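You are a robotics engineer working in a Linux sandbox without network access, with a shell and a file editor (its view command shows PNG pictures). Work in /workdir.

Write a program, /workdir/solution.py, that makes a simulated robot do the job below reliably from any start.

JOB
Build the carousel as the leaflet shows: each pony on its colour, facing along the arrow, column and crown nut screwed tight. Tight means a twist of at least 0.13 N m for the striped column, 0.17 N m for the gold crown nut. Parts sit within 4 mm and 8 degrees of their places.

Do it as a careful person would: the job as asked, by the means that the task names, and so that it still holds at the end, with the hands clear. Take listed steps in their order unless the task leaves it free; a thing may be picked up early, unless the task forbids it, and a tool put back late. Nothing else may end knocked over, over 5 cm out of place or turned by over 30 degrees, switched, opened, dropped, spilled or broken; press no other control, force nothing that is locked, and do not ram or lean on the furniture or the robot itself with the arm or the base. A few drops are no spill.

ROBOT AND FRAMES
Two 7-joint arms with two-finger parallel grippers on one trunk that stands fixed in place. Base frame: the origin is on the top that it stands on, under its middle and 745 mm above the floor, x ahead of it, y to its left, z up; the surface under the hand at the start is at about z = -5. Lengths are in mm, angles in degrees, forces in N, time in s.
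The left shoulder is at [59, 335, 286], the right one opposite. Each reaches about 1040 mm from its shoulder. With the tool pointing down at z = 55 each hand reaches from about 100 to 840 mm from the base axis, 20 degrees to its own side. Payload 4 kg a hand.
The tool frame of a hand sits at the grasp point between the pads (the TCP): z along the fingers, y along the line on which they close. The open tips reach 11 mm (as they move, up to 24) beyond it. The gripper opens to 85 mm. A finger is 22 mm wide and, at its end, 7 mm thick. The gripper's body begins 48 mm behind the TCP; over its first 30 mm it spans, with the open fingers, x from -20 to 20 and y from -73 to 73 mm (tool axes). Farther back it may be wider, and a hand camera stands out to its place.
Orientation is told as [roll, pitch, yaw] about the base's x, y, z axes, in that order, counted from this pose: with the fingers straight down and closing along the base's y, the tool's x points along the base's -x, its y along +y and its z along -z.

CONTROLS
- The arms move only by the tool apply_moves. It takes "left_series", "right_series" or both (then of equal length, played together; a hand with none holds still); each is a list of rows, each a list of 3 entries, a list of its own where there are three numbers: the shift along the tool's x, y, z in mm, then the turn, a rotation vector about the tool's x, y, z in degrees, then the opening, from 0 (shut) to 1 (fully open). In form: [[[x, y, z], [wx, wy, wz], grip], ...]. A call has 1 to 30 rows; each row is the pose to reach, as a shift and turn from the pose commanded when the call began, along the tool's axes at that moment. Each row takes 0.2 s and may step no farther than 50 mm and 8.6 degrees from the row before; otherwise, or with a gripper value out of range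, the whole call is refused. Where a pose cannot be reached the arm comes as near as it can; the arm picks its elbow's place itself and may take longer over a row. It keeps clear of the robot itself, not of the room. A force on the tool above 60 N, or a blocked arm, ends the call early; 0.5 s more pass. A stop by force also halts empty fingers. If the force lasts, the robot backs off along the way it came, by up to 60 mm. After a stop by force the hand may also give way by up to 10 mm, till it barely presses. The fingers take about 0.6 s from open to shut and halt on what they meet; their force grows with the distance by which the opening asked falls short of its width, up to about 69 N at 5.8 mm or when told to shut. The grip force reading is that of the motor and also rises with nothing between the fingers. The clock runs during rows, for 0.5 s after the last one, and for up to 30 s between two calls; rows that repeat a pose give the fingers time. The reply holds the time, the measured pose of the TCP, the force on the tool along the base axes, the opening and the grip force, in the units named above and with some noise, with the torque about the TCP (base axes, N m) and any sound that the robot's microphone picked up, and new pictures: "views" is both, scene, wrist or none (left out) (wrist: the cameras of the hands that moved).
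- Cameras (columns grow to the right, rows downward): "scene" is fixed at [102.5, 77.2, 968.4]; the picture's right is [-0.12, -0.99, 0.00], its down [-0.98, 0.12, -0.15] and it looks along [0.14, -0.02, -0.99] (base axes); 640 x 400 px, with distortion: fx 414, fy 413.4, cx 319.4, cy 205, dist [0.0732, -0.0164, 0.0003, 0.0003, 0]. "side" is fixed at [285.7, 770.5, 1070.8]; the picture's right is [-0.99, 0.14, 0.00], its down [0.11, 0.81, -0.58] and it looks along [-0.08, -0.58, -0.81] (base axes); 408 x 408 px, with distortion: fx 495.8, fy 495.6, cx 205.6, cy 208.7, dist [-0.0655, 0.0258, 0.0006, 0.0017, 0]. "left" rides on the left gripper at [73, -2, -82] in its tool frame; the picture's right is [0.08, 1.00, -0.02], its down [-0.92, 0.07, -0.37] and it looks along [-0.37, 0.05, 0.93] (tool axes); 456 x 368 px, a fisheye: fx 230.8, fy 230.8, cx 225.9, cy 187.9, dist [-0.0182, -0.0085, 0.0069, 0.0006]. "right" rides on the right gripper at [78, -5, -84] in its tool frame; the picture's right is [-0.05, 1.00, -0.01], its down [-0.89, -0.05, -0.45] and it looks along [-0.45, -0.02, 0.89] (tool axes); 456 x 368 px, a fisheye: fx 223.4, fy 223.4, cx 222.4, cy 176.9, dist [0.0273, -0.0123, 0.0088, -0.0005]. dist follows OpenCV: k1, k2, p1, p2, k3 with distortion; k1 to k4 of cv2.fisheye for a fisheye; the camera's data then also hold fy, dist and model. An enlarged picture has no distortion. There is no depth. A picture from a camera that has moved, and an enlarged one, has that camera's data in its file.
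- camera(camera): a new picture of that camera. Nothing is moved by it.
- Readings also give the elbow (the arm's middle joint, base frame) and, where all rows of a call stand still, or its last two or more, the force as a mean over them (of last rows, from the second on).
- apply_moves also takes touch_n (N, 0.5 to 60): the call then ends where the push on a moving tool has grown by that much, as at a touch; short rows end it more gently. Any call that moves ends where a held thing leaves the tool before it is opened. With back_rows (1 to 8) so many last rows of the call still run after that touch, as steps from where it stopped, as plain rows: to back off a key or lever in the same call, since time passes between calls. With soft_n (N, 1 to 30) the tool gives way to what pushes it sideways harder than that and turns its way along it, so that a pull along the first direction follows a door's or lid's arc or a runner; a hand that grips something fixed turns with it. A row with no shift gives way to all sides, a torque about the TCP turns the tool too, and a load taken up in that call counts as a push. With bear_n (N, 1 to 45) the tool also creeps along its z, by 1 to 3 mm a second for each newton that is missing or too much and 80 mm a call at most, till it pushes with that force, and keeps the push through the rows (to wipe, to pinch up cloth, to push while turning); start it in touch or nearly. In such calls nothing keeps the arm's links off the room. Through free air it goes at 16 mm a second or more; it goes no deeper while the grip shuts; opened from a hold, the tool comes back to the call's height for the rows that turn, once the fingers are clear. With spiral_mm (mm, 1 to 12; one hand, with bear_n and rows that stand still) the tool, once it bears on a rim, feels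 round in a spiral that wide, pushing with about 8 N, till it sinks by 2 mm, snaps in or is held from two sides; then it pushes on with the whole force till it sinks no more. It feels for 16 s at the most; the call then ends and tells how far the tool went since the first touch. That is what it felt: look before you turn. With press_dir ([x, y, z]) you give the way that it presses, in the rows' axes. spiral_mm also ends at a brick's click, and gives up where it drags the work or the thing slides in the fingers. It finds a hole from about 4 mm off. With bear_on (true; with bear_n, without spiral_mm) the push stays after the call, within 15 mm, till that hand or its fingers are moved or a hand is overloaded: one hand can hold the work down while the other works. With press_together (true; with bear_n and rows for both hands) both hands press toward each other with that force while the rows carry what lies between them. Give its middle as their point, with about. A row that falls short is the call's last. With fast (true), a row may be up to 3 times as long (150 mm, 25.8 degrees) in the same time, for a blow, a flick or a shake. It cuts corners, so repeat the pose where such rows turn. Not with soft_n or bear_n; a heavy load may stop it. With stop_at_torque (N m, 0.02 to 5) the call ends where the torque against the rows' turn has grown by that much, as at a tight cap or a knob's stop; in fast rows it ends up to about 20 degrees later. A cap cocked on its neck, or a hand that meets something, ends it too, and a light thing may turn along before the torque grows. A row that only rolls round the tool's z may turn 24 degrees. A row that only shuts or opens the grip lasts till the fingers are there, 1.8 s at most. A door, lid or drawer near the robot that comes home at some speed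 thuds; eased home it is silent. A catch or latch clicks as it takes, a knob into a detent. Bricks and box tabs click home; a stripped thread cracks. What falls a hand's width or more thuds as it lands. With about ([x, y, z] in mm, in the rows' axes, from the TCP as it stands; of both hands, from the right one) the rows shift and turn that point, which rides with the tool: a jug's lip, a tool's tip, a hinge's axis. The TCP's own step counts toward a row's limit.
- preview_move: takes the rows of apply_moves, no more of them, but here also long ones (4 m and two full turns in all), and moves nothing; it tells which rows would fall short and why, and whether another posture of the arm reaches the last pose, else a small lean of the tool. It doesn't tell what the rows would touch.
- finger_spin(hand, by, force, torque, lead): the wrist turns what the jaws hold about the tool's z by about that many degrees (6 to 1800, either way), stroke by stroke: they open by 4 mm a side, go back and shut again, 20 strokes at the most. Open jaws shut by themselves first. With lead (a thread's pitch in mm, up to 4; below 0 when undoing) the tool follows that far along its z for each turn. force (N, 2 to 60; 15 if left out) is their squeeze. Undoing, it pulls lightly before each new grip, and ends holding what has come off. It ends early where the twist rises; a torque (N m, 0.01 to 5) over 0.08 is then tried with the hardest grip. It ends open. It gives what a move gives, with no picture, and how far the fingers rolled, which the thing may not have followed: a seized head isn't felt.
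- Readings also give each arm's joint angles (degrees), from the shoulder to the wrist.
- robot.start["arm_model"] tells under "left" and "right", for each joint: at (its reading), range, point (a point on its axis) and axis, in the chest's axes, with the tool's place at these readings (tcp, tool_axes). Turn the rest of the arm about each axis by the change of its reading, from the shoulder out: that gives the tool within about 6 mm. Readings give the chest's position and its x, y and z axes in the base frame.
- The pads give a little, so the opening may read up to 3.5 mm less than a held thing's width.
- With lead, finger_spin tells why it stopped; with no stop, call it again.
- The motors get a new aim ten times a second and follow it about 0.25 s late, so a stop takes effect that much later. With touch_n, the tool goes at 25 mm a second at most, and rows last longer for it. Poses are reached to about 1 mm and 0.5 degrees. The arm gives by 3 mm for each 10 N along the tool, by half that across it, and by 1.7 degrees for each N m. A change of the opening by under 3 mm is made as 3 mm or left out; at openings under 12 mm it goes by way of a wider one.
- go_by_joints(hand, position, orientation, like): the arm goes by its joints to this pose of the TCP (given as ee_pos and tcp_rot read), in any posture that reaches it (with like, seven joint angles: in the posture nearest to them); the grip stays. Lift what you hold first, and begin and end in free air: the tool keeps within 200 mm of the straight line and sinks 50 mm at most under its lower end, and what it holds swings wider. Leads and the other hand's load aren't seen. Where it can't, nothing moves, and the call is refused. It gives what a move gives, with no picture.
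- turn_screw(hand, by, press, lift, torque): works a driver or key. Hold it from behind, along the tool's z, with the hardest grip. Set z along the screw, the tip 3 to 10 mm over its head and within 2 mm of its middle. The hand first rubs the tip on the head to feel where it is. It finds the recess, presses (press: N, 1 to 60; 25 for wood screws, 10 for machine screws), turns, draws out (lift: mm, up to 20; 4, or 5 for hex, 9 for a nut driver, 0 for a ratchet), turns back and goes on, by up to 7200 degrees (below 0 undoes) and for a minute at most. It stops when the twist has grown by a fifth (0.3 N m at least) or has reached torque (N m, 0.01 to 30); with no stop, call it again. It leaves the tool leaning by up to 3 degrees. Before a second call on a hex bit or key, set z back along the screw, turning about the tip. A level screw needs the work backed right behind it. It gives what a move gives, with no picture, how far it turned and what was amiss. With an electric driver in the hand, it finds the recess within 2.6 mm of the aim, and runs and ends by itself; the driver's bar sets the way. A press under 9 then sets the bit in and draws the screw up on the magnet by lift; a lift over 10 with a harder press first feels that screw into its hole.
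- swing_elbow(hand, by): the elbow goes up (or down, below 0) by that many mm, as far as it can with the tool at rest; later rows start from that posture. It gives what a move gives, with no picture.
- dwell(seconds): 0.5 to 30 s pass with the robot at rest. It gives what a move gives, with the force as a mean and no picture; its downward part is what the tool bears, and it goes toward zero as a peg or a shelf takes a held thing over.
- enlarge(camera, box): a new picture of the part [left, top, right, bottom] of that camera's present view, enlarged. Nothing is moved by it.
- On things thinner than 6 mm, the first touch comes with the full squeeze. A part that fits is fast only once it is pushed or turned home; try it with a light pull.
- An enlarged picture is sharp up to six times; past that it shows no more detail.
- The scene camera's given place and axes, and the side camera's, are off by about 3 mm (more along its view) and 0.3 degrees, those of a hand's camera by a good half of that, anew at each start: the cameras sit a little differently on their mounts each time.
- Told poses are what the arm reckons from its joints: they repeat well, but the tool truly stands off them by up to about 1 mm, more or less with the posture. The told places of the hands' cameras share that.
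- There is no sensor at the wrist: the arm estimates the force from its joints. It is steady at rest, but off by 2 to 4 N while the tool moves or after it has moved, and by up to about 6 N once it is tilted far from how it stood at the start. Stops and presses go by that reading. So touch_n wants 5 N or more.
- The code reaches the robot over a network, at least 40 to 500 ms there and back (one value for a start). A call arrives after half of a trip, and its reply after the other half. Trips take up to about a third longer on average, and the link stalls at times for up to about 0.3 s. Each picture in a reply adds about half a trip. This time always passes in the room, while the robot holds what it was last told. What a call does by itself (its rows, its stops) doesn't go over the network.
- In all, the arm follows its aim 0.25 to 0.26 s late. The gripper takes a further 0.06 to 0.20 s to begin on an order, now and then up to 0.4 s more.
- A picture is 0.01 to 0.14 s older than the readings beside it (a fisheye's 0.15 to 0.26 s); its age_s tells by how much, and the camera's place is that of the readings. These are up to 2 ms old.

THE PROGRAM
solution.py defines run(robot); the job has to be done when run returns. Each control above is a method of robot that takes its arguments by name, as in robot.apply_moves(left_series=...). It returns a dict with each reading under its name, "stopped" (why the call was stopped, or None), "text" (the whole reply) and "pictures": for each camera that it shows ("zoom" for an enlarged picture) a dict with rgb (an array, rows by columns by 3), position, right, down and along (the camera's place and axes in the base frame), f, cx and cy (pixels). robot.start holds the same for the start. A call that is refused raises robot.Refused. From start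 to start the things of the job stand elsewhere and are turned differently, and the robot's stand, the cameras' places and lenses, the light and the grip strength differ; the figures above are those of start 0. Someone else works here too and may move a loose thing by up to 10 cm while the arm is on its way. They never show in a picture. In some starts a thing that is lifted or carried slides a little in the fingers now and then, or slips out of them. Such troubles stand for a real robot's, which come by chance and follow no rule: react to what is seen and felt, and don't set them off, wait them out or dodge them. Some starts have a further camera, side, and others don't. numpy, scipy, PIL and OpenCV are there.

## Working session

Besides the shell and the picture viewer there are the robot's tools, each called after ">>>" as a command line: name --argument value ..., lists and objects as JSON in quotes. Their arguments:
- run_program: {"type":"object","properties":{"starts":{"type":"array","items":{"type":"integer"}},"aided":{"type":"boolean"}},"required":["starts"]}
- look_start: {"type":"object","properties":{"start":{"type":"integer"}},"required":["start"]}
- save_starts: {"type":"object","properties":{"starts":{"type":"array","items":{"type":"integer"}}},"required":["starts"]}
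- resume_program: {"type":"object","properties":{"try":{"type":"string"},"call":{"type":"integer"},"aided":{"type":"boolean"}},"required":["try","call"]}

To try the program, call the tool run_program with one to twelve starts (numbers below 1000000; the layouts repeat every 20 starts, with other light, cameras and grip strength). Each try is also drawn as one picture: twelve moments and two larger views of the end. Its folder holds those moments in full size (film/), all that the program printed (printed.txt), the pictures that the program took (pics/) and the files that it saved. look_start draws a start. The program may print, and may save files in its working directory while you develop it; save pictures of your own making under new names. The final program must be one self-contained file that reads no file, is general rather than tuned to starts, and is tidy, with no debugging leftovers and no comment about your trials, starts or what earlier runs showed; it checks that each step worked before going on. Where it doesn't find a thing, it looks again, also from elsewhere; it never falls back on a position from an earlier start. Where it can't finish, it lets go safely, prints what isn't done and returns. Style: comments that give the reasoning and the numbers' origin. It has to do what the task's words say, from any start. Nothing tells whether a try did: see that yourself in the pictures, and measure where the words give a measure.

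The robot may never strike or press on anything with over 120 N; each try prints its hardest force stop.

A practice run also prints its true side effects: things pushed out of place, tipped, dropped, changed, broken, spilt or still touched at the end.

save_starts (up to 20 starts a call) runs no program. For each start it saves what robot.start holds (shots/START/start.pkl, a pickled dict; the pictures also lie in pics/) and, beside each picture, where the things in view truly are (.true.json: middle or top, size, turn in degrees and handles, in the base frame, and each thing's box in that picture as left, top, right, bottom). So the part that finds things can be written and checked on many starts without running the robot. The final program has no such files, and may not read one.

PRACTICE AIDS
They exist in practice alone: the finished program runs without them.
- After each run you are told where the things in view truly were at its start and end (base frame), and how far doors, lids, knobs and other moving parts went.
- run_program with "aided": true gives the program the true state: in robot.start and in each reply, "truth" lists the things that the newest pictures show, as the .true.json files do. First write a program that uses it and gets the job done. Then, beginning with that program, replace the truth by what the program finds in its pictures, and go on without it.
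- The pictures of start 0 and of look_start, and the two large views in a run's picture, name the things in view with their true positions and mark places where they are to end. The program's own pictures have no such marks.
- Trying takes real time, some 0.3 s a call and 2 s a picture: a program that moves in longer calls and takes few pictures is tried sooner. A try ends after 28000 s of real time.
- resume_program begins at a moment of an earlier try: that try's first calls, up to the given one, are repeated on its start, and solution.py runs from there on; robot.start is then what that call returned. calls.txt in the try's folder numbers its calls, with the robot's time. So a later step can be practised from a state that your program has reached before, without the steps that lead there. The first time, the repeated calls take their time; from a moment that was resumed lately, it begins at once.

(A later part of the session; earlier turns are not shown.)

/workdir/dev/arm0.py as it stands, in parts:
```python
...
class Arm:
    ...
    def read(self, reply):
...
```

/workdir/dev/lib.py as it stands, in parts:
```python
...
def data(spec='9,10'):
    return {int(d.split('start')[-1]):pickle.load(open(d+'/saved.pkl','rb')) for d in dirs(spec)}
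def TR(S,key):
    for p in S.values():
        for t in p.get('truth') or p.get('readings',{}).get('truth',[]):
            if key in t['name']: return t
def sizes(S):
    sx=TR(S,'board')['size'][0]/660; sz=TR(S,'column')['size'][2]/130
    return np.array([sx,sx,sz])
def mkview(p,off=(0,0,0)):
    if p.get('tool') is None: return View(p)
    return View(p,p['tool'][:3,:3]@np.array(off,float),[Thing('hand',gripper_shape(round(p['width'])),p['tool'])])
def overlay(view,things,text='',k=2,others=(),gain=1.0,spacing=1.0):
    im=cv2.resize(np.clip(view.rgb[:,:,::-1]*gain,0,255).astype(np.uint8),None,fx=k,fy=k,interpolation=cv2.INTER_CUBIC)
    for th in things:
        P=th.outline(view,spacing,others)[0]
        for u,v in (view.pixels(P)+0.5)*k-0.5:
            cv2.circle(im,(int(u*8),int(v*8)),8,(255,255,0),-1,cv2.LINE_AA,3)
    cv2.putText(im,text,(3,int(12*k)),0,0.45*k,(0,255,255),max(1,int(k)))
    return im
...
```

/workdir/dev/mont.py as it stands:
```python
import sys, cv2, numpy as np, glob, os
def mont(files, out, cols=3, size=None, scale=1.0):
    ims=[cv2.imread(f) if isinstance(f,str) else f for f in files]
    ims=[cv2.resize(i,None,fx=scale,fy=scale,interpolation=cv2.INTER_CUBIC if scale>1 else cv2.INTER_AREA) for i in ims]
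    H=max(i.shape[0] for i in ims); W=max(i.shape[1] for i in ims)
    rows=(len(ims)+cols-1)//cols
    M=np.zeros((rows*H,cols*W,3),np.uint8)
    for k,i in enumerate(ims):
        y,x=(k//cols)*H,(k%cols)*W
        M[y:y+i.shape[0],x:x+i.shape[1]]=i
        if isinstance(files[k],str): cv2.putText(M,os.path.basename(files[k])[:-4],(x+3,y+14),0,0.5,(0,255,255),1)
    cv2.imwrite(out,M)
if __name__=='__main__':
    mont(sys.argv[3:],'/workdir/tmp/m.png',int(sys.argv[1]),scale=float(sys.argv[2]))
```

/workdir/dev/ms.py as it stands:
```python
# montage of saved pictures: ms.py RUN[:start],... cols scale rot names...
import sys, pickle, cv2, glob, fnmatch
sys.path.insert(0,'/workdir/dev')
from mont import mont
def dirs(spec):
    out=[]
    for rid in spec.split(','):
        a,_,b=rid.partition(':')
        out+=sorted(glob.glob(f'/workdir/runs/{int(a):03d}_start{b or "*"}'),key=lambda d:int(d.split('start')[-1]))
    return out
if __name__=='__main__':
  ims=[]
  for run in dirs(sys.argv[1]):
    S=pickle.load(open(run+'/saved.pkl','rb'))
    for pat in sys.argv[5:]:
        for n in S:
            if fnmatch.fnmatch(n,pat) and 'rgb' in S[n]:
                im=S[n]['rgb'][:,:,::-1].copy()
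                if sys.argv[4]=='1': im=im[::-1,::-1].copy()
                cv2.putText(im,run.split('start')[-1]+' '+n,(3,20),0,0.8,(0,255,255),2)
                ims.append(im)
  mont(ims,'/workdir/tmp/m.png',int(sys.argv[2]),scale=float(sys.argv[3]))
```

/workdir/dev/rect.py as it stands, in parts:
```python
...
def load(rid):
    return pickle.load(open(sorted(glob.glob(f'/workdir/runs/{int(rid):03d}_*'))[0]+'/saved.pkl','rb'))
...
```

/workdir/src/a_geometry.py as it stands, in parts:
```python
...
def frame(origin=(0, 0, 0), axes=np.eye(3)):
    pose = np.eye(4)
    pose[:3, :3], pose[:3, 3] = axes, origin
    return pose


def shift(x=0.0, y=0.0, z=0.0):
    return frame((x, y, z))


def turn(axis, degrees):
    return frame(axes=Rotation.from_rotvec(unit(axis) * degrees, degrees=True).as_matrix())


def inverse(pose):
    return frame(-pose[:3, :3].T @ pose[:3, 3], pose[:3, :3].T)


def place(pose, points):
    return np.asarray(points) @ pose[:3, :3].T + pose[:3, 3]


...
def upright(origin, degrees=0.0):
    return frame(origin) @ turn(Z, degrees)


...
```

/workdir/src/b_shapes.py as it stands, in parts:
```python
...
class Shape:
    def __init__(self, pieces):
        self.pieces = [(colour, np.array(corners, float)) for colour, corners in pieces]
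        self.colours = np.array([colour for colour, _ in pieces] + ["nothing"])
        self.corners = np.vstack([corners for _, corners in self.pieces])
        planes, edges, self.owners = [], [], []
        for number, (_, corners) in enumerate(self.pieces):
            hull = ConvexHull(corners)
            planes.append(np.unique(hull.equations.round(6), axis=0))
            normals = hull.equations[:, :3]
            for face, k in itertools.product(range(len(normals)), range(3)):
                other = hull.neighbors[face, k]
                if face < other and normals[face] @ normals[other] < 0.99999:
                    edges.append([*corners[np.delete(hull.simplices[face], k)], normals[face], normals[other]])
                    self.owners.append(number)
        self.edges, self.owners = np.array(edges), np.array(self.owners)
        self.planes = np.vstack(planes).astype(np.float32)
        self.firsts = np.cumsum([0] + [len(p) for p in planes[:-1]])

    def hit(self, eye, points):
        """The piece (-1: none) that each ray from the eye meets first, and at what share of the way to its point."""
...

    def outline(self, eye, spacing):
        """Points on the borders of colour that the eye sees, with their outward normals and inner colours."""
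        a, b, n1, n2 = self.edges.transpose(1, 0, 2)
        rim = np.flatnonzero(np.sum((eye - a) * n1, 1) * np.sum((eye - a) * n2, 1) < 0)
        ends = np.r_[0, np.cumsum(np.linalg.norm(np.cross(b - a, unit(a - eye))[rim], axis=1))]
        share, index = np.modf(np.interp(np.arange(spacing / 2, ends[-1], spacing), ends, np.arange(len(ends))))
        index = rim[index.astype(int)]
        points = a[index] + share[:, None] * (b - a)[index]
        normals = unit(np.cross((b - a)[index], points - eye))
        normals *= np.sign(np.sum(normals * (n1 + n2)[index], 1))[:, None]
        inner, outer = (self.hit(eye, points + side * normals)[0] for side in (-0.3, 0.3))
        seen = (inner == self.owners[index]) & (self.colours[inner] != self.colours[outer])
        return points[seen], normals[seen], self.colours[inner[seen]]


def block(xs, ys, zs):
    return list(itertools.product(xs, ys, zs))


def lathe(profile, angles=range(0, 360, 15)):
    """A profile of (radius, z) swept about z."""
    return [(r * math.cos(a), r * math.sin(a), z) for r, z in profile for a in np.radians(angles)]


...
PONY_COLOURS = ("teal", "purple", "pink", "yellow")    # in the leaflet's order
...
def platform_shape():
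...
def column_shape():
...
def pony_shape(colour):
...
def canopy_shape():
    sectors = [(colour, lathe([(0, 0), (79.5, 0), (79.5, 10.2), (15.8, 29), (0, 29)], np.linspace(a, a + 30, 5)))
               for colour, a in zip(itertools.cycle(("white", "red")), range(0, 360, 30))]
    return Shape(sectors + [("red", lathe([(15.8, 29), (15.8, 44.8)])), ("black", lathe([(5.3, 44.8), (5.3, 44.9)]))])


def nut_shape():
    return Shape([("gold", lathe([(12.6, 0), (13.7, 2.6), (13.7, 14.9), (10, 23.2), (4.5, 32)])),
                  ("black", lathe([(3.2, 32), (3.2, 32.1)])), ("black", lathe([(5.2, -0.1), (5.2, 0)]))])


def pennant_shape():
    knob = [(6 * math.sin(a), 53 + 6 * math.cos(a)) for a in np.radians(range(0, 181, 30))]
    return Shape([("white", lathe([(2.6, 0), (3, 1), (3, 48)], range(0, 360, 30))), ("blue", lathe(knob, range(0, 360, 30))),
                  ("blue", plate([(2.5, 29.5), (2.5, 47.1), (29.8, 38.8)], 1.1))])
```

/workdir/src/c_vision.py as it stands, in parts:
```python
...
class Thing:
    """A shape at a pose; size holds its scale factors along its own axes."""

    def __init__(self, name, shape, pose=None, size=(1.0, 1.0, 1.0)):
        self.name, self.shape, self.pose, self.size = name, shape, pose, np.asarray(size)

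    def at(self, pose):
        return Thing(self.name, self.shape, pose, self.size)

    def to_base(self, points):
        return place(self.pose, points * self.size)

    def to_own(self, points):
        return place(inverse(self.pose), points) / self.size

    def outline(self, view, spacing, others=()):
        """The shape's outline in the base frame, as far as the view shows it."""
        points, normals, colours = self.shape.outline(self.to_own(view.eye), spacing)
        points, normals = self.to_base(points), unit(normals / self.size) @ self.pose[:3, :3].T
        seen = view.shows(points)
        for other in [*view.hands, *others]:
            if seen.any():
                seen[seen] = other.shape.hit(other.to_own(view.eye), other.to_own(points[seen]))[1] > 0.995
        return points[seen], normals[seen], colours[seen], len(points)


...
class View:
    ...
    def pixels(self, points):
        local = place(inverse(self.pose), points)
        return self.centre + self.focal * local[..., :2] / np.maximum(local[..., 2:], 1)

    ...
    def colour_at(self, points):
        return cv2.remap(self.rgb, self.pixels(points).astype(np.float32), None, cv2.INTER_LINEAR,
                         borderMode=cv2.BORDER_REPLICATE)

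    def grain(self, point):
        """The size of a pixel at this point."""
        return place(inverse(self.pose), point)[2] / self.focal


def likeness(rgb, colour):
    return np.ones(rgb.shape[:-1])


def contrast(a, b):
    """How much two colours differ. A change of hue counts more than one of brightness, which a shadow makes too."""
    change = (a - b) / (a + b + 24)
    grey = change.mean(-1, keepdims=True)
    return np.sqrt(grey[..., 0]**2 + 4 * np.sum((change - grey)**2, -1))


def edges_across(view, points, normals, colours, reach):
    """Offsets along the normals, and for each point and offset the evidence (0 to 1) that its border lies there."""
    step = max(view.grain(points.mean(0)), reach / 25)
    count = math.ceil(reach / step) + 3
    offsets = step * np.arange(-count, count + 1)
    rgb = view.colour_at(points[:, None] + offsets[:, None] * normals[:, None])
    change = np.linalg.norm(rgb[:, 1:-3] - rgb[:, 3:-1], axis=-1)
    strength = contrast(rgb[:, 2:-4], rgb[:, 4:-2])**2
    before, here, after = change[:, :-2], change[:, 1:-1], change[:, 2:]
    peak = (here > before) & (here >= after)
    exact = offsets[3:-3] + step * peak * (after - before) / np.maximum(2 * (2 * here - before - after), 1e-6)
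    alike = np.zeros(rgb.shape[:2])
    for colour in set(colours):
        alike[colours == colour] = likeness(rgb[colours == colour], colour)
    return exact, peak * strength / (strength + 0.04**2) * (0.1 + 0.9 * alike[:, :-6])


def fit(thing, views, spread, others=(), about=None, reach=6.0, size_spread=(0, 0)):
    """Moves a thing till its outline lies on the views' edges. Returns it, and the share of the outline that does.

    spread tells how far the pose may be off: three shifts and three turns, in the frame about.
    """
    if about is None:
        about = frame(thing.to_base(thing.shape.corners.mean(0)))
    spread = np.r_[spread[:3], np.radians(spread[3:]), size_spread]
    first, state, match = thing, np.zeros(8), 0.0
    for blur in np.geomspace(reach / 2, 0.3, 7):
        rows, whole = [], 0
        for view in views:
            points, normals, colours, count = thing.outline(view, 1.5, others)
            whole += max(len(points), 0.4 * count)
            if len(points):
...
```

```bash
cd /workdir && for r in 006 007 008; do echo == $r; cut -c1-230 runs/${r}_start0/printed.txt | tail -32; done; tail -12 runs/008_start0/calls.txt | cut -c1-250
```

```text
== 006
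410 [293.2  74.1 131.6] [   0.2    0.3 -110.1] [ 0.1 -5.2 20.1] [ 0.27  0.   -0.04] 
420 [293.5  74.1 131.6] [   0.2    0.3 -120.2] [-1.3 -6.4 19.8] [ 0.31 -0.26 -0.1 ] 
430 [293.6  74.2 131.5] [   0.1    0.4 -130.1] [-0.3 -5.7 24.6] [ 0.16  0.07 -0.09] 
440 [293.9  74.  131.4] [   0.     0.3 -140.1] [-1.5 -4.6 16.3] [ 0.08 -0.36 -0.02] 
450 [294.   73.9 131.3] [   0.     0.3 -150.2] [-1.2 -4.9 19.6] [ 0.12 -0.37 -0.02] 
   truth column ([293.0, 73.0, 89.0], -23.0, 0)
   truth platform ([293.0, 73.0, 17.0], -83.0, 0)
   truth board ([317.0, 86.0, 4.0], -80.0, 0)
460 [294.   73.8 131.3] [   0.     0.3 -160. ] [ 1.9 -6.  22.4] [ 0.29 -0.17  0.  ] 
470 [294.1  73.7 131.3] [  -0.1    0.3 -170.3] [ 0.  -4.5 19.1] [ 0.03 -0.25 -0.02] 
480 [294.1  73.5 131.2] [ -0.1   0.3 179.7] [-0.7 -5.3 19. ] [ 0.21 -0.42  0.02] 
490 [294.1  73.3 131.2] [ -0.1   0.3 170.1] [ 0.5 -7.4 24.5] [ 0.04 -0.25  0.03] 
500 [294.   73.  131.1] [ -0.1   0.3 159.8] [ 1.4 -5.8 22. ] [ 0.05 -0.21  0.07] 
   truth column ([293.0, 73.0, 89.0], -73.0, 0)
   truth platform ([293.0, 73.0, 17.0], -83.0, 0)
   truth board ([317.0, 87.0, 4.0], -80.0, 0)
510 [293.9  72.8 131. ] [ -0.2   0.2 150.1] [-0.9 -5.8 21.7] [ 0.02 -0.53  0.05] 
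520 [293.8  72.6 131. ] [ -0.2   0.1 140.1] [-1.3 -4.2 20.3] [-0.13 -0.48  0.08] 
530 [293.6  72.6 130.9] [ -0.1   0.1 129.8] [-1.7 -6.8 21.3] [ 0.23 -0.34 -0.05] 
540 [293.3  72.5 130.7] [ -0.2   0.1 120.1] [-1.6 -5.1 18.8] [-0.12  0.07 -0.18] 
550 [293.2  72.4 130.7] [ -0.2   0.  109.8] [-2.1 -4.6 21. ] [-0.14 -0.18 -0.13] 
   truth column ([293.0, 74.0, 89.0], -123.0, 0)
   truth platform ([293.0, 74.0, 17.0], -83.0, 0)
   truth board ([317.0, 87.0, 4.0], -80.0, 0)
560 [292.8  72.3 130.6] [-0.3 -0.1 99.8] [-0.3 -4.4 19.4] [-0.22 -0.25 -0.08] 
570 [292.5  72.5 130.5] [-0.2 -0.1 90. ] [-1.8 -6.2 20.3] [ 0.07 -0.19 -0.11] 
580 [292.3  72.7 130.5] [-0.1 -0.1 80. ] [-3.  -5.9 17.6] [ 0.24 -0.22  0.01] 
590 [292.2  72.7 130.4] [ 0.  -0.1 69.9] [-2.2 -4.8 19.3] [-0.06  0.1  -0.01] 
600 [291.8  73.1 130.3] [-0.1 -0.1 60. ] [-2.8 -5.2 18.6] [-0.03 -0.19 -0.07] 
   truth column ([293.0, 74.0, 88.0], -173.0, 0)
   truth platform ([293.0, 74.0, 17.0], -83.0, 0)
   truth board ([317.0, 87.0, 4.0], -80.0, 0)
== 007
104 135.5 -114.1 24.9 [0.05 0.03 0.03 0.04] 0.04 
112 135.4 -122.0 24.3 [-0.03 -0.03 -0.06 -0.04] -0.04 
120 135.3 -130.0 24.8 [-0.02 -0.06 -0.03 -0.06] -0.04 
128 135.2 -138.0 24.4 [-0.02 -0.05 -0.03 -0.03] -0.03 
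136 135.1 -146.0 21.1 [0.07 0.06 0.05 0.04] 0.06 
144 135.1 -153.7 19.3 [ 0.01  0.01 -0.01 -0.01] 0.0 
   truth column ([295.0, 80.0, 88.0], 170.0, 0)
   truth platform ([295.0, 80.0, 17.0], -83.0, 0)
152 135.2 -161.8 21.8 [ 0.01 -0.02 -0.02 -0.03] -0.02 
160 135.0 -170.0 21.4 [ 0.03  0.   -0.02 -0.02] -0.0 
168 134.8 -177.9 21.4 [-0.08 -0.13 -0.14 -0.15] -0.12 
176 134.3 174.3 20.8 [ 0.01 -0.05 -0.05 -0.06] -0.04 
184 134.0 166.4 22.8 [0.09 0.04 0.04 0.04] 0.05 
192 133.6 158.0 21.5 [ 0.04 -0.02 -0.02 -0.02] -0.0 
   truth column ([296.0, 78.0, 88.0], 136.0, 0)
   truth platform ([296.0, 78.0, 17.0], -84.0, 0)
200 133.2 150.0 19.0 [0.16 0.08 0.07 0.06] 0.09 
208 132.9 142.3 17.6 [0.15 0.1  0.08 0.07] 0.1 
216 132.5 133.8 18.6 [ 0.07 -0.01 -0.02 -0.03] 0.0 
224 132.1 126.0 18.9 [ 0.   -0.06 -0.08 -0.09] -0.06 
232 131.6 118.0 19.5 [0.1  0.05 0.04 0.03] 0.06 
240 131.5 109.9 16.3 [0.14 0.06 0.06 0.04] 0.08 
   truth column ([295.0, 77.0, 88.0], 136.0, 0)
   truth platform ([295.0, 77.0, 17.0], -84.0, 0)
248 131.1 102.3 17.0 [0.15 0.13 0.07 0.09] 0.11 
256 130.9 94.4 13.1 [0.24 0.18 0.18 0.16] 0.19 
264 130.7 86.2 16.3 [ 0.01 -0.01 -0.03 -0.05] -0.02 
272 130.5 78.0 16.0 [0.13 0.09 0.06 0.03] 0.08 
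280 130.3 70.2 14.8 [0.16 0.1  0.1  0.1 ] 0.12 
288 130.3 62.2 14.8 [0.08 0.03 0.   0.  ] 0.03 
   truth column ([295.0, 76.0, 88.0], 136.0, 0)
   truth platform ([295.0, 76.0, 17.0], -84.0, 0)
== 008
dwell right p [292.3  74.7 120.4] rpy [   0.1    0.1 -102.8] w 28.7 F [-2.  -1.7  0.2] T [ 0.19 -0.3  -0.1 ] q7 7.8 t 223.9
   truth column ([293.0, 76.0, 88.0], -69.0, 0)
   truth platform ([293.0, 76.0, 17.0], 70.0, 0)
   truth board ([318.0, 86.0, 4.0], -81.0, 0)
grip right p [292.2  74.  120.8] rpy [   0.2   -0.2 -100.2] w 28.7 F [-1.4 -0.2  2. ] T [ 0.35 -0.41 -0.01] q7 9.8 t 228.6
0.4 stopped in row 6 (right hand): the torque grew by the amount asked; the commanded pose is now the measured one 
turned right p [292.6  73.7 120.8] rpy [   0.2    0.1 -106.2] w 28.7 F [-1.6 -2.5  1.2] T [ 0.52 -0.43 -0.14] q7 4.9 t 230.8
dwell right p [292.6  73.8 120.8] rpy [   0.2    0.1 -106.2] w 28.7 F [-1.7 -3.7  0. ] T [ 0.45 -0.41 -0.16] q7 4.9 t 232.7
   truth column ([294.0, 76.0, 88.0], -75.0, 0)
   truth platform ([294.0, 76.0, 17.0], 65.0, 0)
   truth board ([318.0, 86.0, 4.0], -81.0, 0)
grip right p [292.3  72.7 119.7] rpy [   0.2    0.1 -100.2] w 29.3 F [ 0.3 -0.6  0.6] T [ 0.05 -0.11  0.11] q7 9.7 t 236.6
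0.6 None {}
turned right p [293.3  75.2 119.5] rpy [ -0.3   0.4 179.4] w 29.3 F [ 0.1 -1.8 12.3] T [ 0.17 -0.02  0.41] q7 -56.4 t 244.2
dwell right p [293.3  75.2 119.5] rpy [ -0.3   0.5 179.4] w 29.3 F [-0.1 -1.9 12.2] T [ 0.18 -0.08  0.36] q7 -56.5 t 246.0
   truth column ([297.0, 74.0, 88.0], -155.0, 0)
   truth platform ([297.0, 74.0, 17.0], -15.0, 0)
   truth board ([318.0, 86.0, 4.0], -81.0, 0)
grip right p [293.2  72.7 120.1] rpy [   0.4    0.3 -100.4] w 28.4 F [ 2.3 -3.   0.2] T [ 0.3  -0.02  0.01] q7 9.3 t 255.0
1.0 None {}
turned right p [293.3  79.9 110.7] rpy [ -1.5   0.9 179.9] w 28.4 F [-0.6  1.1 23.5] T [ 0.32 -0.04  0.42] q7 -55.6 t 266.2
dwell right p [293.3  79.9 110.6] rpy [ -1.5   0.9 179.6] w 28.4 F [-0.4  0.7 26. ] T [ 0.36 -0.11  0.33] q7 -55.8 t 268.0
   truth column ([294.0, 75.0, 88.0], -166.0, 0)
   truth platform ([294.0, 75.0, 17.0], -25.0, 0)
   truth board ([317.0, 85.0, 4.0], -81.0, 0)
grip right p [293.   72.6 120.9] rpy [   0.2    0.  -100.1] w 29.3 F [ 0.7 -1.4  0. ] T [ 0.13 -0.2  -0.13] q7 9.6 t 277.5
2.0 None {}
turned right p [294.5  78.  115.1] rpy [ -1.    0.7 180. ] w 29.3 F [ 0.2 -1.5 24.7] T [ 0.42 -0.15  0.52] q7 -55.7 t 284.3
dwell right p [294.4  78.  115. ] rpy [ -1.1   0.8 179.5] w 29.3 F [-0.2 -1.6 24.7] T [ 0.5  -0.17  0.39] q7 -56.1 t 286.1
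   truth column ([296.0, 76.0, 88.0], 150.0, 0)
   truth platform ([296.0, 76.0, 17.0], -69.0, 0)
   truth board ([315.0, 83.0, 4.0], -81.0, 0)
60 271.0 s apply_moves
61 272.2 s apply_moves
62 272.4 s camera
63 275.6 s apply_moves
64 277.5 s apply_moves
65 284.3 s apply_moves
66 286.1 s dwell
67 287.1 s apply_moves
68 288.1 s apply_moves
69 289.1 s apply_moves
70 290.3 s apply_moves
71 290.6 s camera
```

```bash
cd /workdir/dev && python3 - <<'EOF'
from lib import *
job=('pony','canopy','pennant','column','nut','leaflet','board','platform')
for st in range(20):
    T={}
    for f in glob.glob(f'/workdir/shots/{st}/pics/*.true.json'):
        for t in json.load(open(f))['things']: T[t['name']]=t
    g=lambda k:([t for n,t in T.items() if k in n]+[None])[0]
    b=g('work board'); B=upright(b['centre'],b['yaw']); sx=b['size'][0]/660
    loc=lambda t:tuple((place(inverse(B),t['centre'])[:2]/sx).round().astype(int).tolist()) if t else None
    print(st,'B',b['centre'][:2],b['yaw'],'pen',loc(g('pennant')),'nut',loc(g('nut')),'col',loc(g('column')),'can',loc(g('canopy')),'leaf',loc(g('leaflet')),g('leaflet') and g('leaflet')['yaw']-b['yaw'],[(n.split()[-1],loc(t),int(max(t.get('size',[0,0])[:2])),int(t.get('foot_top_z',[0,t.get('top_z')])[1])) for n,t in T.items() if not any(k in n for k in job) and abs(loc(t)[0])<560 and abs(loc(t)[1])<350])
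s=pickle.load(open('/workdir/shots/0/start.pkl','rb')); print(s['arm_model']['left']['range'])
EOF
```

```text
0 B [312.0, 77.0] -80.0 pen (-172, 38) nut (223, -153) col (151, -84) can (231, 50) leaf (-14, 270) 2.0 [('book', (-470, 194), 158, 201), ('t-shirt', (476, 34), 0, 106)]
1 B [354.0, 15.0] -79.0 pen (-331, -15) nut (86, -131) col (126, -71) can (230, 42) leaf (66, 290) 0.0 [('roll', (-337, 307), 112, 94), ('t-shirt', (512, 34), 0, 107)]
2 B [336.0, 2.0] -81.0 pen (-356, -21) nut (106, -202) col (150, -84) can (209, 70) leaf (-85, 275) -1.0 [('skittle', (303, 310), 55, 152), ('t-shirt', (503, 35), 0, 105), ('book', (-529, 32), 158, 199), ('jug', (466, -174), 127, 124)]
3 B [287.0, 14.0] -86.0 pen (-331, 9) nut (226, -116) col (150, -85) can (185, 42) leaf (40, 281) -1.0 [('t-shirt', (493, 30), 0, 102)]
4 B [288.0, -106.0] -98.0 pen (-231, 74) nut (130, -163) col (162, -110) can (229, 42) leaf (-18, 272) 3.0 [('t-shirt', (497, 32), 0, 107), ('giraffe', (-406, 269), 84, 115)]
5 B [317.0, -65.0] -87.0 pen (-125, 150) nut (49, -208) col (168, -92) can (194, 38) leaf (-80, 280) 0.0 [('succulent', (-430, 288), 84, 97), ('jug', (-512, 31), 127, 122), ('book', (462, 278), 158, 198), ('t-shirt', (495, 28), 0, 104)]
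6 B [314.0, -39.0] -100.0 pen (-207, 123) nut (258, -131) col (128, -76) can (241, 41) leaf (-43, 276) -1.0 [('t-shirt', (482, 32), 0, 105)]
7 B [317.0, -53.0] -76.0 pen (-325, -31) nut (15, -184) col (150, -85) can (211, 31) leaf (20, 267) 1.0 [('t-shirt', (482, 30), 0, 109), ('succulent', (434, -193), 84, 102), ('book', (-501, 299), 155, 215)]
8 B [328.0, 9.0] -76.0 pen (-165, 65) nut (295, -88) col (130, -85) can (195, 40) leaf (8, 276) 2.0 [('skittle', (-498, 121), 55, 152), ('t-shirt', (490, 33), 0, 105)]
9 B [309.0, 70.0] -78.0 pen (-131, 103) nut (64, -130) col (150, -86) can (239, 39) leaf (85, 283) -1.0 [('skittle', (466, 217), 55, 150), ('t-shirt', (502, 28), 0, 103)]
10 B [332.0, 101.0] -78.0 pen (-326, 16) nut (175, -129) col (173, -84) can (216, 51) leaf (-20, 267) 2.0 [('succulent', (-466, 233), 84, 102), ('t-shirt', (477, 30), 0, 108)]
11 B [283.0, 93.0] -82.0 pen (-347, 39) nut (315, -12) col (150, -86) can (220, 81) leaf (48, 288) 2.0 [('skittle', (-298, 275), 55, 150), ('t-shirt', (511, 30), 0, 103), ('tank', (488, 275), 92, 112)]
12 B [325.0, -75.0] -93.0 pen (-288, 141) nut (134, -247) col (137, -61) can (201, 51) leaf (75, 266) 1.0 [('book', (480, 266), 158, 201), ('t-shirt', (478, 33), 0, 106)]
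13 B [303.0, -43.0] -60.0 pen (-251, 109) nut (326, -49) col (153, -65) can (223, 36) leaf (15, 270) 2.0 [('t-shirt', (477, 34), 0, 110), ('skittle', (348, -311), 55, 157)]
14 B [353.0, -23.0] -82.0 pen (-307, 117) nut (44, -201) col (139, -65) can (228, 83) leaf (-2, 274) 0.0 [('succulent', (-374, 291), 84, 101), ('t-shirt', (490, 34), 0, 107)]
15 B [331.0, 18.0] -96.0 pen (-255, 99) nut (161, -247) col (169, -85) can (234, 38) leaf (18, 274) 3.0 [('jug', (-507, 155), 127, 121), ('t-shirt', (507, 36), 0, 102)]
16 B [297.0, -26.0] -94.0 pen (-272, 105) nut (218, -111) col (130, -78) can (193, 76) leaf (0, 268) 0.0 [('roll', (-490, 215), 112, 93), ('t-shirt', (481, 32), 0, 106)]
17 B [332.0, -33.0] -98.0 pen (-344, 10) nut (161, -136) col (150, -86) can (174, 32) leaf (26, 266) -2.0 []
18 B [273.0, -26.0] -89.0 pen (-252, -17) nut (85, -241) col (151, -85) can (185, 48) leaf (-55, 272) -1.0 [('roll', (-458, 279), 112, 89), ('skittle', (-472, -31), 55, 149)]
19 B [243.0, -53.0] -81.0 pen (-292, 142) nut (25, -158) col (150, -84) can (211, 26) leaf (-20, 286) -1.0 [('t-shirt', (499, 32), 0, 110)]
[[-175.0, 175.0], [-126.0, 126.0], [-175.0, 175.0], [2.0, 145.0], [-175.0, 175.0], [-117.0, 117.0], [-175.0, 175.0]]
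```

```bash
cd /workdir
python3 - <<'EOF'
s=open('src/c_vision.py').read()
s=s.replace('''def likeness(rgb, colour):
    return np.ones(rgb.shape[:-1])
''','''# Each colour as log(red / green) and log(blue / green), which shading leaves
# alone, then a tolerance for each that is several times a camera's colour cast.
HUES = {"blue": (-0.33, 0.33, 0.25, 0.2), "gold": (0.27, -0.85, 0.2, 0.4), "green": (-0.12, -0.29, 0.16, 0.16),
        "pink": (0.45, 0.05, 0.2, 0.18), "purple": (0.3, 0.38, 0.2, 0.22), "red": (0.9, -0.06, 0.45, 0.25),
        "teal": (-0.57, -0.16, 0.22, 0.22), "white": (0.08, -0.14, 0.2, 0.2), "wood": (0.16, -0.33, 0.18, 0.2),
        "yellow": (0.21, -0.9, 0.2, 0.35)}


def likeness(rgb, colour):
    """How much each pixel looks like the colour, from 0 to 1."""
    if colour == "black":
        return 1 / (1 + (rgb.mean(-1) / 100)**4)
    red, blue, red_width, blue_width = HUES[colour]
    r, g, b = np.moveaxis(np.log(rgb + 10), -1, 0)
    return 1 / (1 + (((r - g - red) / red_width)**2 + ((b - g - blue) / blue_width)**2)**2)


def edge_evidence(inner, outer, deeper, colours):
    """Evidence, from 0 to 1, of a border between two pixels with the row's colour inside it.

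    A change of hue counts more than one of brightness, which a shadow makes too.
    """
    r, g, b = np.moveaxis((inner - outer) / (inner + outer + 24), -1, 0)
    contrast = 4 * (r * r + g * g + b * b) - 11 / 9 * (r + g + b)**2
    alike = np.zeros(contrast.shape)
    for colour in set(colours):
        alike[colours == colour] = likeness(deeper[colours == colour], colour)
    return contrast / (contrast + 0.04**2) * (0.1 + 0.9 * alike)
''')
a=s.index("def contrast"); b=s.index("def edges_across"); s=s[:a]+s[b:]
s=s.replace('''    strength = contrast(rgb[:, 2:-4], rgb[:, 4:-2])**2
''','')
a=s.index("    alike = np.zeros(rgb.shape[:2])"); b=s.index("def fit")
s=s[:a]+'''    return exact, peak * edge_evidence(rgb[:, 2:-4], rgb[:, 4:-2], rgb[:, 1:-5], colours)


'''+s[b:]
s=s.replace('''    def grain(self''','''    def on_plane(self, pixels, height):
        """Where the rays through these pixels reach that height."""
        rays = np.c_[(pixels - self.centre) / self.focal, np.ones(len(pixels))] @ self.pose[:3, :3].T
        return self.eye + rays * (height - self.eye[2]) / np.minimum(rays[:, 2:], -0.01)

    def grain(self''')
s=s.replace('''    def outline(self, view''','''    @property
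    def middle(self):
        return self.to_base(self.shape.middle)

    def hides(self, eye, points):
        return self.shape.hit(self.to_own(eye), self.to_own(points))[1] < 0.995

    def outline(self, view''')
s=s.replace("other.shape.hit(other.to_own(view.eye), other.to_own(points[seen]))[1] > 0.995","~other.hides(view.eye, points[seen])")
s=s.replace("frame(thing.to_base(thing.shape.corners.mean(0)))","frame(thing.middle)")
s+='''

def grid(step, *counts):
    """Shifts on a grid, so many steps to either side along each axis."""
    return step * np.array(list(itertools.product(*[range(-n, n + 1) for n in counts])), float)


def rough_match(view, outline, shifts, slack):
    """For each shift, the share of an outline that comes within slack of an edge."""
    points, normals, colours, count = outline
    if not len(points):
        return np.zeros(len(shifts))
    inner, outer = (view.colour_at((points + side * normals)[:, None] + shifts) for side in (-slack, slack))
    return edge_evidence(inner, inner + (outer - inner) / 2, inner, colours).sum(0) / max(len(points), 0.6 * count)


def align(thing, views, shifts, others=()):
    """The thing moved by whichever of the shifts suits the views best."""
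    slack = thing.shape.slack
    match = sum(rough_match(view, thing.outline(view, 2 * slack, others), shifts, slack) for view in views)
    return thing.at(frame(shifts[match.argmax()]) @ thing.pose)


def colour_spots(view, colour, radius):
    """Pixels around which edges of this colour run in several directions, with their strengths.

    Straight borders and wood grain, which run one way only, do not count.
    """
    logs = np.log(view.rgb + 10)
    dx, dy = (cv2.Sobel(logs, -1, *order, scale=0.25) for order in ((1, 0), (0, 1)))
    tensor = np.stack([np.sum(a * b, -1) for a, b in ((dx, dx), (dy, dy), (dx, dy))])
    tensor *= cv2.dilate(likeness(view.rgb, colour), np.ones((3, 3))) / (tensor[0] + tensor[1] + 0.15**2)
    blur = 0.7 * radius / view.grain(view.on_plane(np.array([view.rgb.shape[1::-1]]) / 2, 0)[0])
    xx, yy, xy = (cv2.GaussianBlur(layer, (0, 0), blur) for layer in tensor)
    strength = xx + yy - np.hypot(xx - yy, 2 * xy)
    rows, columns = np.nonzero((strength == cv2.dilate(strength, np.ones((9, 9)))) & (strength > 0.003))
    return np.c_[columns, rows], strength[rows, columns]


def match_at(thing, view, pixel, colour, rests, others=()):
    """Tries a thing in each of its resting poses with its piece of that colour at the pixel. Returns the best fit."""
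    slack, tried = thing.shape.slack, []
    shifts = grid(1.4 * slack, 5, 5, 0)
    anchor = np.vstack([corners for name, corners in thing.shape.pieces if name == colour]).mean(0)
    for rest in rests:
        mark = thing.at(rest).to_base(anchor)
        guess = thing.at(frame(view.on_plane(pixel[None], mark[2])[0] - mark) @ rest)
        match = rough_match(view, guess.outline(view, 3 * slack), shifts, slack)
        tried.append((match.max(), guess.at(frame(shifts[match.argmax()]) @ guess.pose)))
    tried.sort(key=lambda entry: -entry[0])
    return max((fit(guess, [view], [4, 4, 4, 4, 4, 6], others, reach=4 * slack, size_spread=thing.doubt)
                for _, guess in tried[:4]), key=lambda entry: entry[1])
'''
s=s.replace('''size=(1.0, 1.0, 1.0)):
        self.name, self.shape, self.pose, self.size = name, shape, pose, np.asarray(size)
''','''size=(1.0, 1.0, 1.0)):
        self.name, self.shape, self.pose, self.size = name, shape, pose, np.asarray(size)
        self.doubt = (0, 0)
''')
open('src/c_vision.py','w').write(s)
s=open('src/b_shapes.py').read()
s=s.replace('''        planes, edges, self.owners''','''        self.middle = (self.corners.min(0) + self.corners.max(0)) / 2
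        self.radius = np.linalg.norm(self.corners - self.middle, axis=1).max()
        self.slack = max(1.6, self.radius / 30)    # how far off a rough match may be
        planes, edges, self.owners''')
s+='''

PONY_STANDS = [shift(x, y) for x in (-270, -170) for y in (-75, 10)]


def board_shape():
    """The board's green top, in which its origin lies, with its rim, the stands and the column's dowel."""
    return Shape([("wood", block((-330, 330), (-140, 140), (-5.6, -0.1))),
                  ("green", block((-325, 325), (-135, 135), (-0.1, 0))),
                  *[("wood", place(stand, block((-17, 17), (-17, 17), (0, 13.5)))) for stand in PONY_STANDS],
                  ("wood", place(shift(-220, 90), block((-15, 15), (-15, 15), (0, 13.5)))),
                  ("wood", place(shift(150, -85), lathe([(4, 0), (4, 13.5)], range(0, 360, 45))))])
'''
open('src/b_shapes.py','w').write(s)
EOF
cat > dev/t8.py <<'EOF'
from lib import *
D=data(sys.argv[1] if len(sys.argv)>1 else '9,10')
SH=dict(platform=platform_shape(),canopy=canopy_shape(),column=column_shape(),**{c:pony_shape(c) for c in PONY_COLOURS},nut=nut_shape(),pennant=pennant_shape())
KEY=dict(platform=('teal',22),canopy=('red',60),column=('red',25),nut=('gold',16),pennant=('blue',15),**{c:(c,25) for c in PONY_COLOURS})
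def rests(k,th,floor):
    att={'platform':[(0,range(0,360,6))],'canopy':[(0,range(0,60,6))],'column':[(0,[0]),(90,range(0,360,8))],'nut':[(0,[0]),(90,range(0,360,15)),(115,range(0,360,15))],'pennant':[(87,range(0,360,10)),(-87,range(0,360,10))]}.get(k,[(0,range(0,360,12)),(90,range(0,360,10)),(-90,range(0,360,10))])
    out=[]
    for t,ys in att:
        low=th.at(turn(X,t)).to_base(th.shape.corners)[:,2].min()
        out+=[upright((0,0,floor-low),y)@turn(X,t) for y in ys]
    return out
ims=[]
for st,S in D.items():
  for names in (['s_left','s_right'],['l_wide']):
    views=[mkview(S[n]) for n in names]; found=[]; line=''
    B=upright(TR(S,'board')['centre'],TR(S,'board')['yaw'])
    for k,sh in SH.items():
        if names==['l_wide'] and k not in PONY_COLOURS+('pennant',): continue
        t0=time.time(); th=Thing(k,sh,None,sizes(S)); col,rad=KEY[k]; sp=[]
        if k=='platform': th.size=np.array([.97,.97,1]); th.doubt=(.04,0)
        for v in views:
            px,s=colour_spots(v,col,rad); P=v.on_plane(px,10); q=place(inverse(B),P)
            ok=(abs(q[:,0])<420)&(q[:,1]<175)&(q[:,1]>-330)
            for o in found: ok&=~o.hides(v.eye,P)
            sp+=[(a,p,v) for a,p in zip(s[ok],px[ok])]
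        sp.sort(key=lambda e:-e[0]); res=[]
        for a,p,v in sp[:5]:
            f,m=match_at(th,v,p,col,rests(k,th,0),found)
            res.append((m,np.linalg.norm((f.middle-TR(S,k+(' car' if k in PONY_COLOURS else ''))['centre'])[:2]),f))
        good=[(i,r[0]) for i,r in enumerate(res) if r[1]<18]; bad=[r[0] for r in res if r[1]>=18]
        line+=' %s:%s/%.2f'%(k[:4],'#%d %.2f'%max(good,key=lambda g:g[1]) if good else 'MISS',max(bad+[0]))
        if res and max(r[0] for r in res)>0.45: found.append(max(res,key=lambda r:r[0])[2])
    print(st,line,flush=True)
    ims+=[overlay(v,found,str(st),spacing=2) for v in views]
mont(ims[:9],'/workdir/tmp/m.png',3,scale=0.55)
EOF
cd dev; (time python3 t8.py 10:9,10:14,10:15,10:19,9 > /tmp/a.txt 2>&1) & sleep 5; time python3 t8.py 10:1,10:5,10:4,10:2; wait; cat /tmp/a.txt
```

```text
1  plat:#0 0.77/0.08 cano:#0 0.83/0.07 colu:MISS/0.12 teal:#0 0.61/0.37 purp:#0 0.62/0.43 pink:#0 0.65/0.18 yell:#0 0.72/0.24 nut:#1 0.80/0.44 penn:#0 0.79/0.34
1  teal:#0 0.51/0.31 purp:#1 0.42/0.38 pink:#0 0.56/0.35 yell:#0 0.65/0.32 penn:#0 0.73/0.32
5  plat:#1 0.79/0.08 cano:#0 0.84/0.15 colu:#4 0.40/0.11 teal:#1 0.59/0.23 purp:#0 0.60/0.15 pink:#1 0.65/0.21 yell:#2 0.66/0.21 nut:#0 0.71/0.44 penn:#0 0.71/0.51
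5  teal:#0 0.48/0.17 purp:#1 0.50/0.31 pink:#0 0.48/0.24 yell:#0 0.59/0.37 penn:#0 0.75/0.11
4  plat:#1 0.84/0.08 cano:#0 0.82/0.12 colu:MISS/0.14 teal:#0 0.61/0.41 purp:#0 0.62/0.41 pink:#0 0.66/0.15 yell:#2 0.70/0.28 nut:#0 0.53/0.45 penn:#0 0.69/0.40
4  teal:#0 0.52/0.22 purp:#1 0.46/0.32 pink:#0 0.49/0.21 yell:#0 0.52/0.33 penn:#0 0.74/0.40
2  plat:#1 0.73/0.07 cano:#0 0.70/0.05 colu:MISS/0.19 teal:#1 0.66/0.47 purp:#0 0.67/0.42 pink:#1 0.61/0.22 yell:#1 0.56/0.29 nut:#0 0.40/0.42 penn:#0 0.77/0.29
2  teal:#0 0.49/0.19 purp:#1 0.47/0.28 pink:#0 0.40/0.20 yell:#0 0.48/0.23 penn:#0 0.68/0.00
9  plat:#2 0.80/0.09 cano:#0 0.84/0.14 colu:#1 0.29/0.16 teal:#2 0.67/0.18 purp:MISS/0.16 pink:MISS/0.20 yell:MISS/0.28 nut:#1 0.82/0.46 penn:MISS/0.27
9  teal:#0 0.59/0.17 purp:#0 0.50/0.38 pink:#0 0.57/0.12 yell:#0 0.64/0.18 penn:#0 0.82/0.33
14  plat:#1 0.71/0.07 cano:#0 0.58/0.06 colu:#4 0.53/0.15 teal:#0 0.53/0.41 purp:#1 0.58/0.51 pink:#1 0.59/0.22 yell:#1 0.66/0.27 nut:#0 0.50/0.35 penn:#0 0.63/0.32
14  teal:#0 0.56/0.19 purp:#0 0.50/0.33 pink:#0 0.50/0.14 yell:#0 0.54/0.25 penn:#0 0.81/0.26
15  plat:#4 0.76/0.08 cano:#0 0.78/0.06 colu:MISS/0.12 teal:#1 0.50/0.25 purp:#0 0.57/0.41 pink:#3 0.56/0.20 yell:#2 0.65/0.22 nut:#0 0.60/0.39 penn:#0 0.61/0.24
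15  teal:#0 0.35/0.15 purp:#1 0.32/0.29 pink:#1 0.36/0.25 yell:#0 0.47/0.25 penn:#0 0.68/0.17
19  plat:#0 0.77/0.09 cano:#0 0.80/0.08 colu:MISS/0.15 teal:#0 0.75/0.22 purp:#1 0.67/0.12 pink:#1 0.60/0.27 yell:#0 0.70/0.27 nut:#2 0.85/0.43 penn:MISS/0.26
19  teal:#0 0.54/0.21 purp:#1 0.49/0.38 pink:#0 0.58/0.23 yell:#0 0.58/0.31 penn:#0 0.72/0.39
0  plat:#0 0.79/0.07 cano:#0 0.81/0.07 colu:MISS/0.14 teal:#0 0.59/0.24 purp:#1 0.63/0.40 pink:#2 0.62/0.33 yell:#2 0.64/0.24 nut:#0 0.70/0.41 penn:#1 0.81/0.32
0  teal:#0 0.60/0.18 purp:#1 0.46/0.37 pink:#0 0.55/0.13 yell:#0 0.60/0.20 penn:#0 0.61/0.18
real	1m9.024s
user	1m5.930s
sys	0m0.563s

real	1m25.228s
user	1m22.260s
sys	0m0.628s
```

```bash
cd /workdir && python3 - <<'EOF'
s=open('src/b_shapes.py').read()
s=s.replace("def outline(self, eye, spacing):","def outline(self, eye, spacing, finest):")
s=s.replace('''        inner, outer = (self.hit(eye, points + side * normals)[0] for side in (-0.3, 0.3))
        seen = (inner == self.owners[index]) & (self.colours[inner] != self.colours[outer])
        return points[seen], normals[seen], self.colours[inner[seen]]''','''        deeper, inner, outer = (self.hit(eye, points + side * normals)[0] for side in (-finest, -0.3, 0.3))
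        colours = self.colours[inner]
        seen = (inner == self.owners[index]) & (colours == self.colours[deeper]) & (colours != self.colours[outer])
        return points[seen], normals[seen], colours[seen]''')
open('src/b_shapes.py','w').write(s)
s=open('src/c_vision.py').read()
s=s.replace("self.shape.outline(self.to_own(view.eye), spacing)","self.shape.outline(self.to_own(view.eye), spacing, 3 * view.grain(self.middle))")
s=s.replace('''    count = math.ceil(reach / step) + 3
''','''    count = math.ceil(reach / step) + 3
''').replace("rgb[:, 1:-5], colours","rgb[:, :-6], colours")
open('src/c_vision.py','w').write(s)
s=open('dev/lib.py').read()
s=s.replace('''        P=th.outline(view,spacing,others)[0]
        for u,v in (view.pixels(P)+0.5)*k-0.5:
            cv2.circle(im,(int(u*8),int(v*8)),8,(255,255,0),-1,cv2.LINE_AA,3)''','''        P,N,col,_=th.outline(view,spacing,[o for o in others if o.name!=th.name])
        if not len(P): continue
        w=max(0.3,0.7*view.grain(P.mean(0))); off,ev=edges_across(view,P,N,col,3*w+1); E=(ev*np.exp(-0.5*(off/w)**2)).max(1)
        for (u,v),e in zip((view.pixels(P)+0.5)*k-0.5,E):
            cv2.circle(im,(int(u*8),int(v*8)),8,(255,255,0) if e>0.5 else (0,0,255),-1,cv2.LINE_AA,3)''')
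open('dev/lib.py','w').write(s)
s=open('dev/t8.py').read()
s=s.replace("column=('red',25)","column=('gold',18)").replace("ims+=[overlay(v,found,str(st),spacing=2) for v in views]","ims+=[overlay(v,found,str(st),spacing=2,k=3,others=found) for v in views]").replace("mont(ims[:9],'/workdir/tmp/m.png',3,scale=0.55)","mont([i[200:1000,400:1400] for i in ims[:3]]+[ims[-1][300:1100,200:1200]],'/workdir/tmp/m.png',2,scale=0.9)")
open('dev/t8.py','w').write(s)
EOF
cd dev; python3 t8.py 10:2,10:15
```

```text
2  plat:#1 0.75/0.07 cano:#0 0.71/0.05 colu:#3 0.52/0.15 teal:#1 0.73/0.51 purp:#0 0.73/0.46 pink:#1 0.69/0.20 yell:#1 0.49/0.26 nut:#0 0.32/0.36 penn:#0 0.78/0.26
2  teal:#0 0.54/0.20 purp:#0 0.55/0.30 pink:#0 0.46/0.21 yell:#0 0.42/0.21 penn:#0 0.70/0.00
15  plat:#1 0.80/0.09 cano:#0 0.76/0.06 colu:#2 0.61/0.24 teal:#1 0.54/0.27 purp:#0 0.63/0.42 pink:#3 0.60/0.19 yell:#2 0.67/0.19 nut:#1 0.61/0.39 penn:#0 0.59/0.28
15  teal:#0 0.38/0.16 purp:#1 0.41/0.33 pink:#1 0.42/0.28 yell:#0 0.47/0.24 penn:#0 0.72/0.16
```

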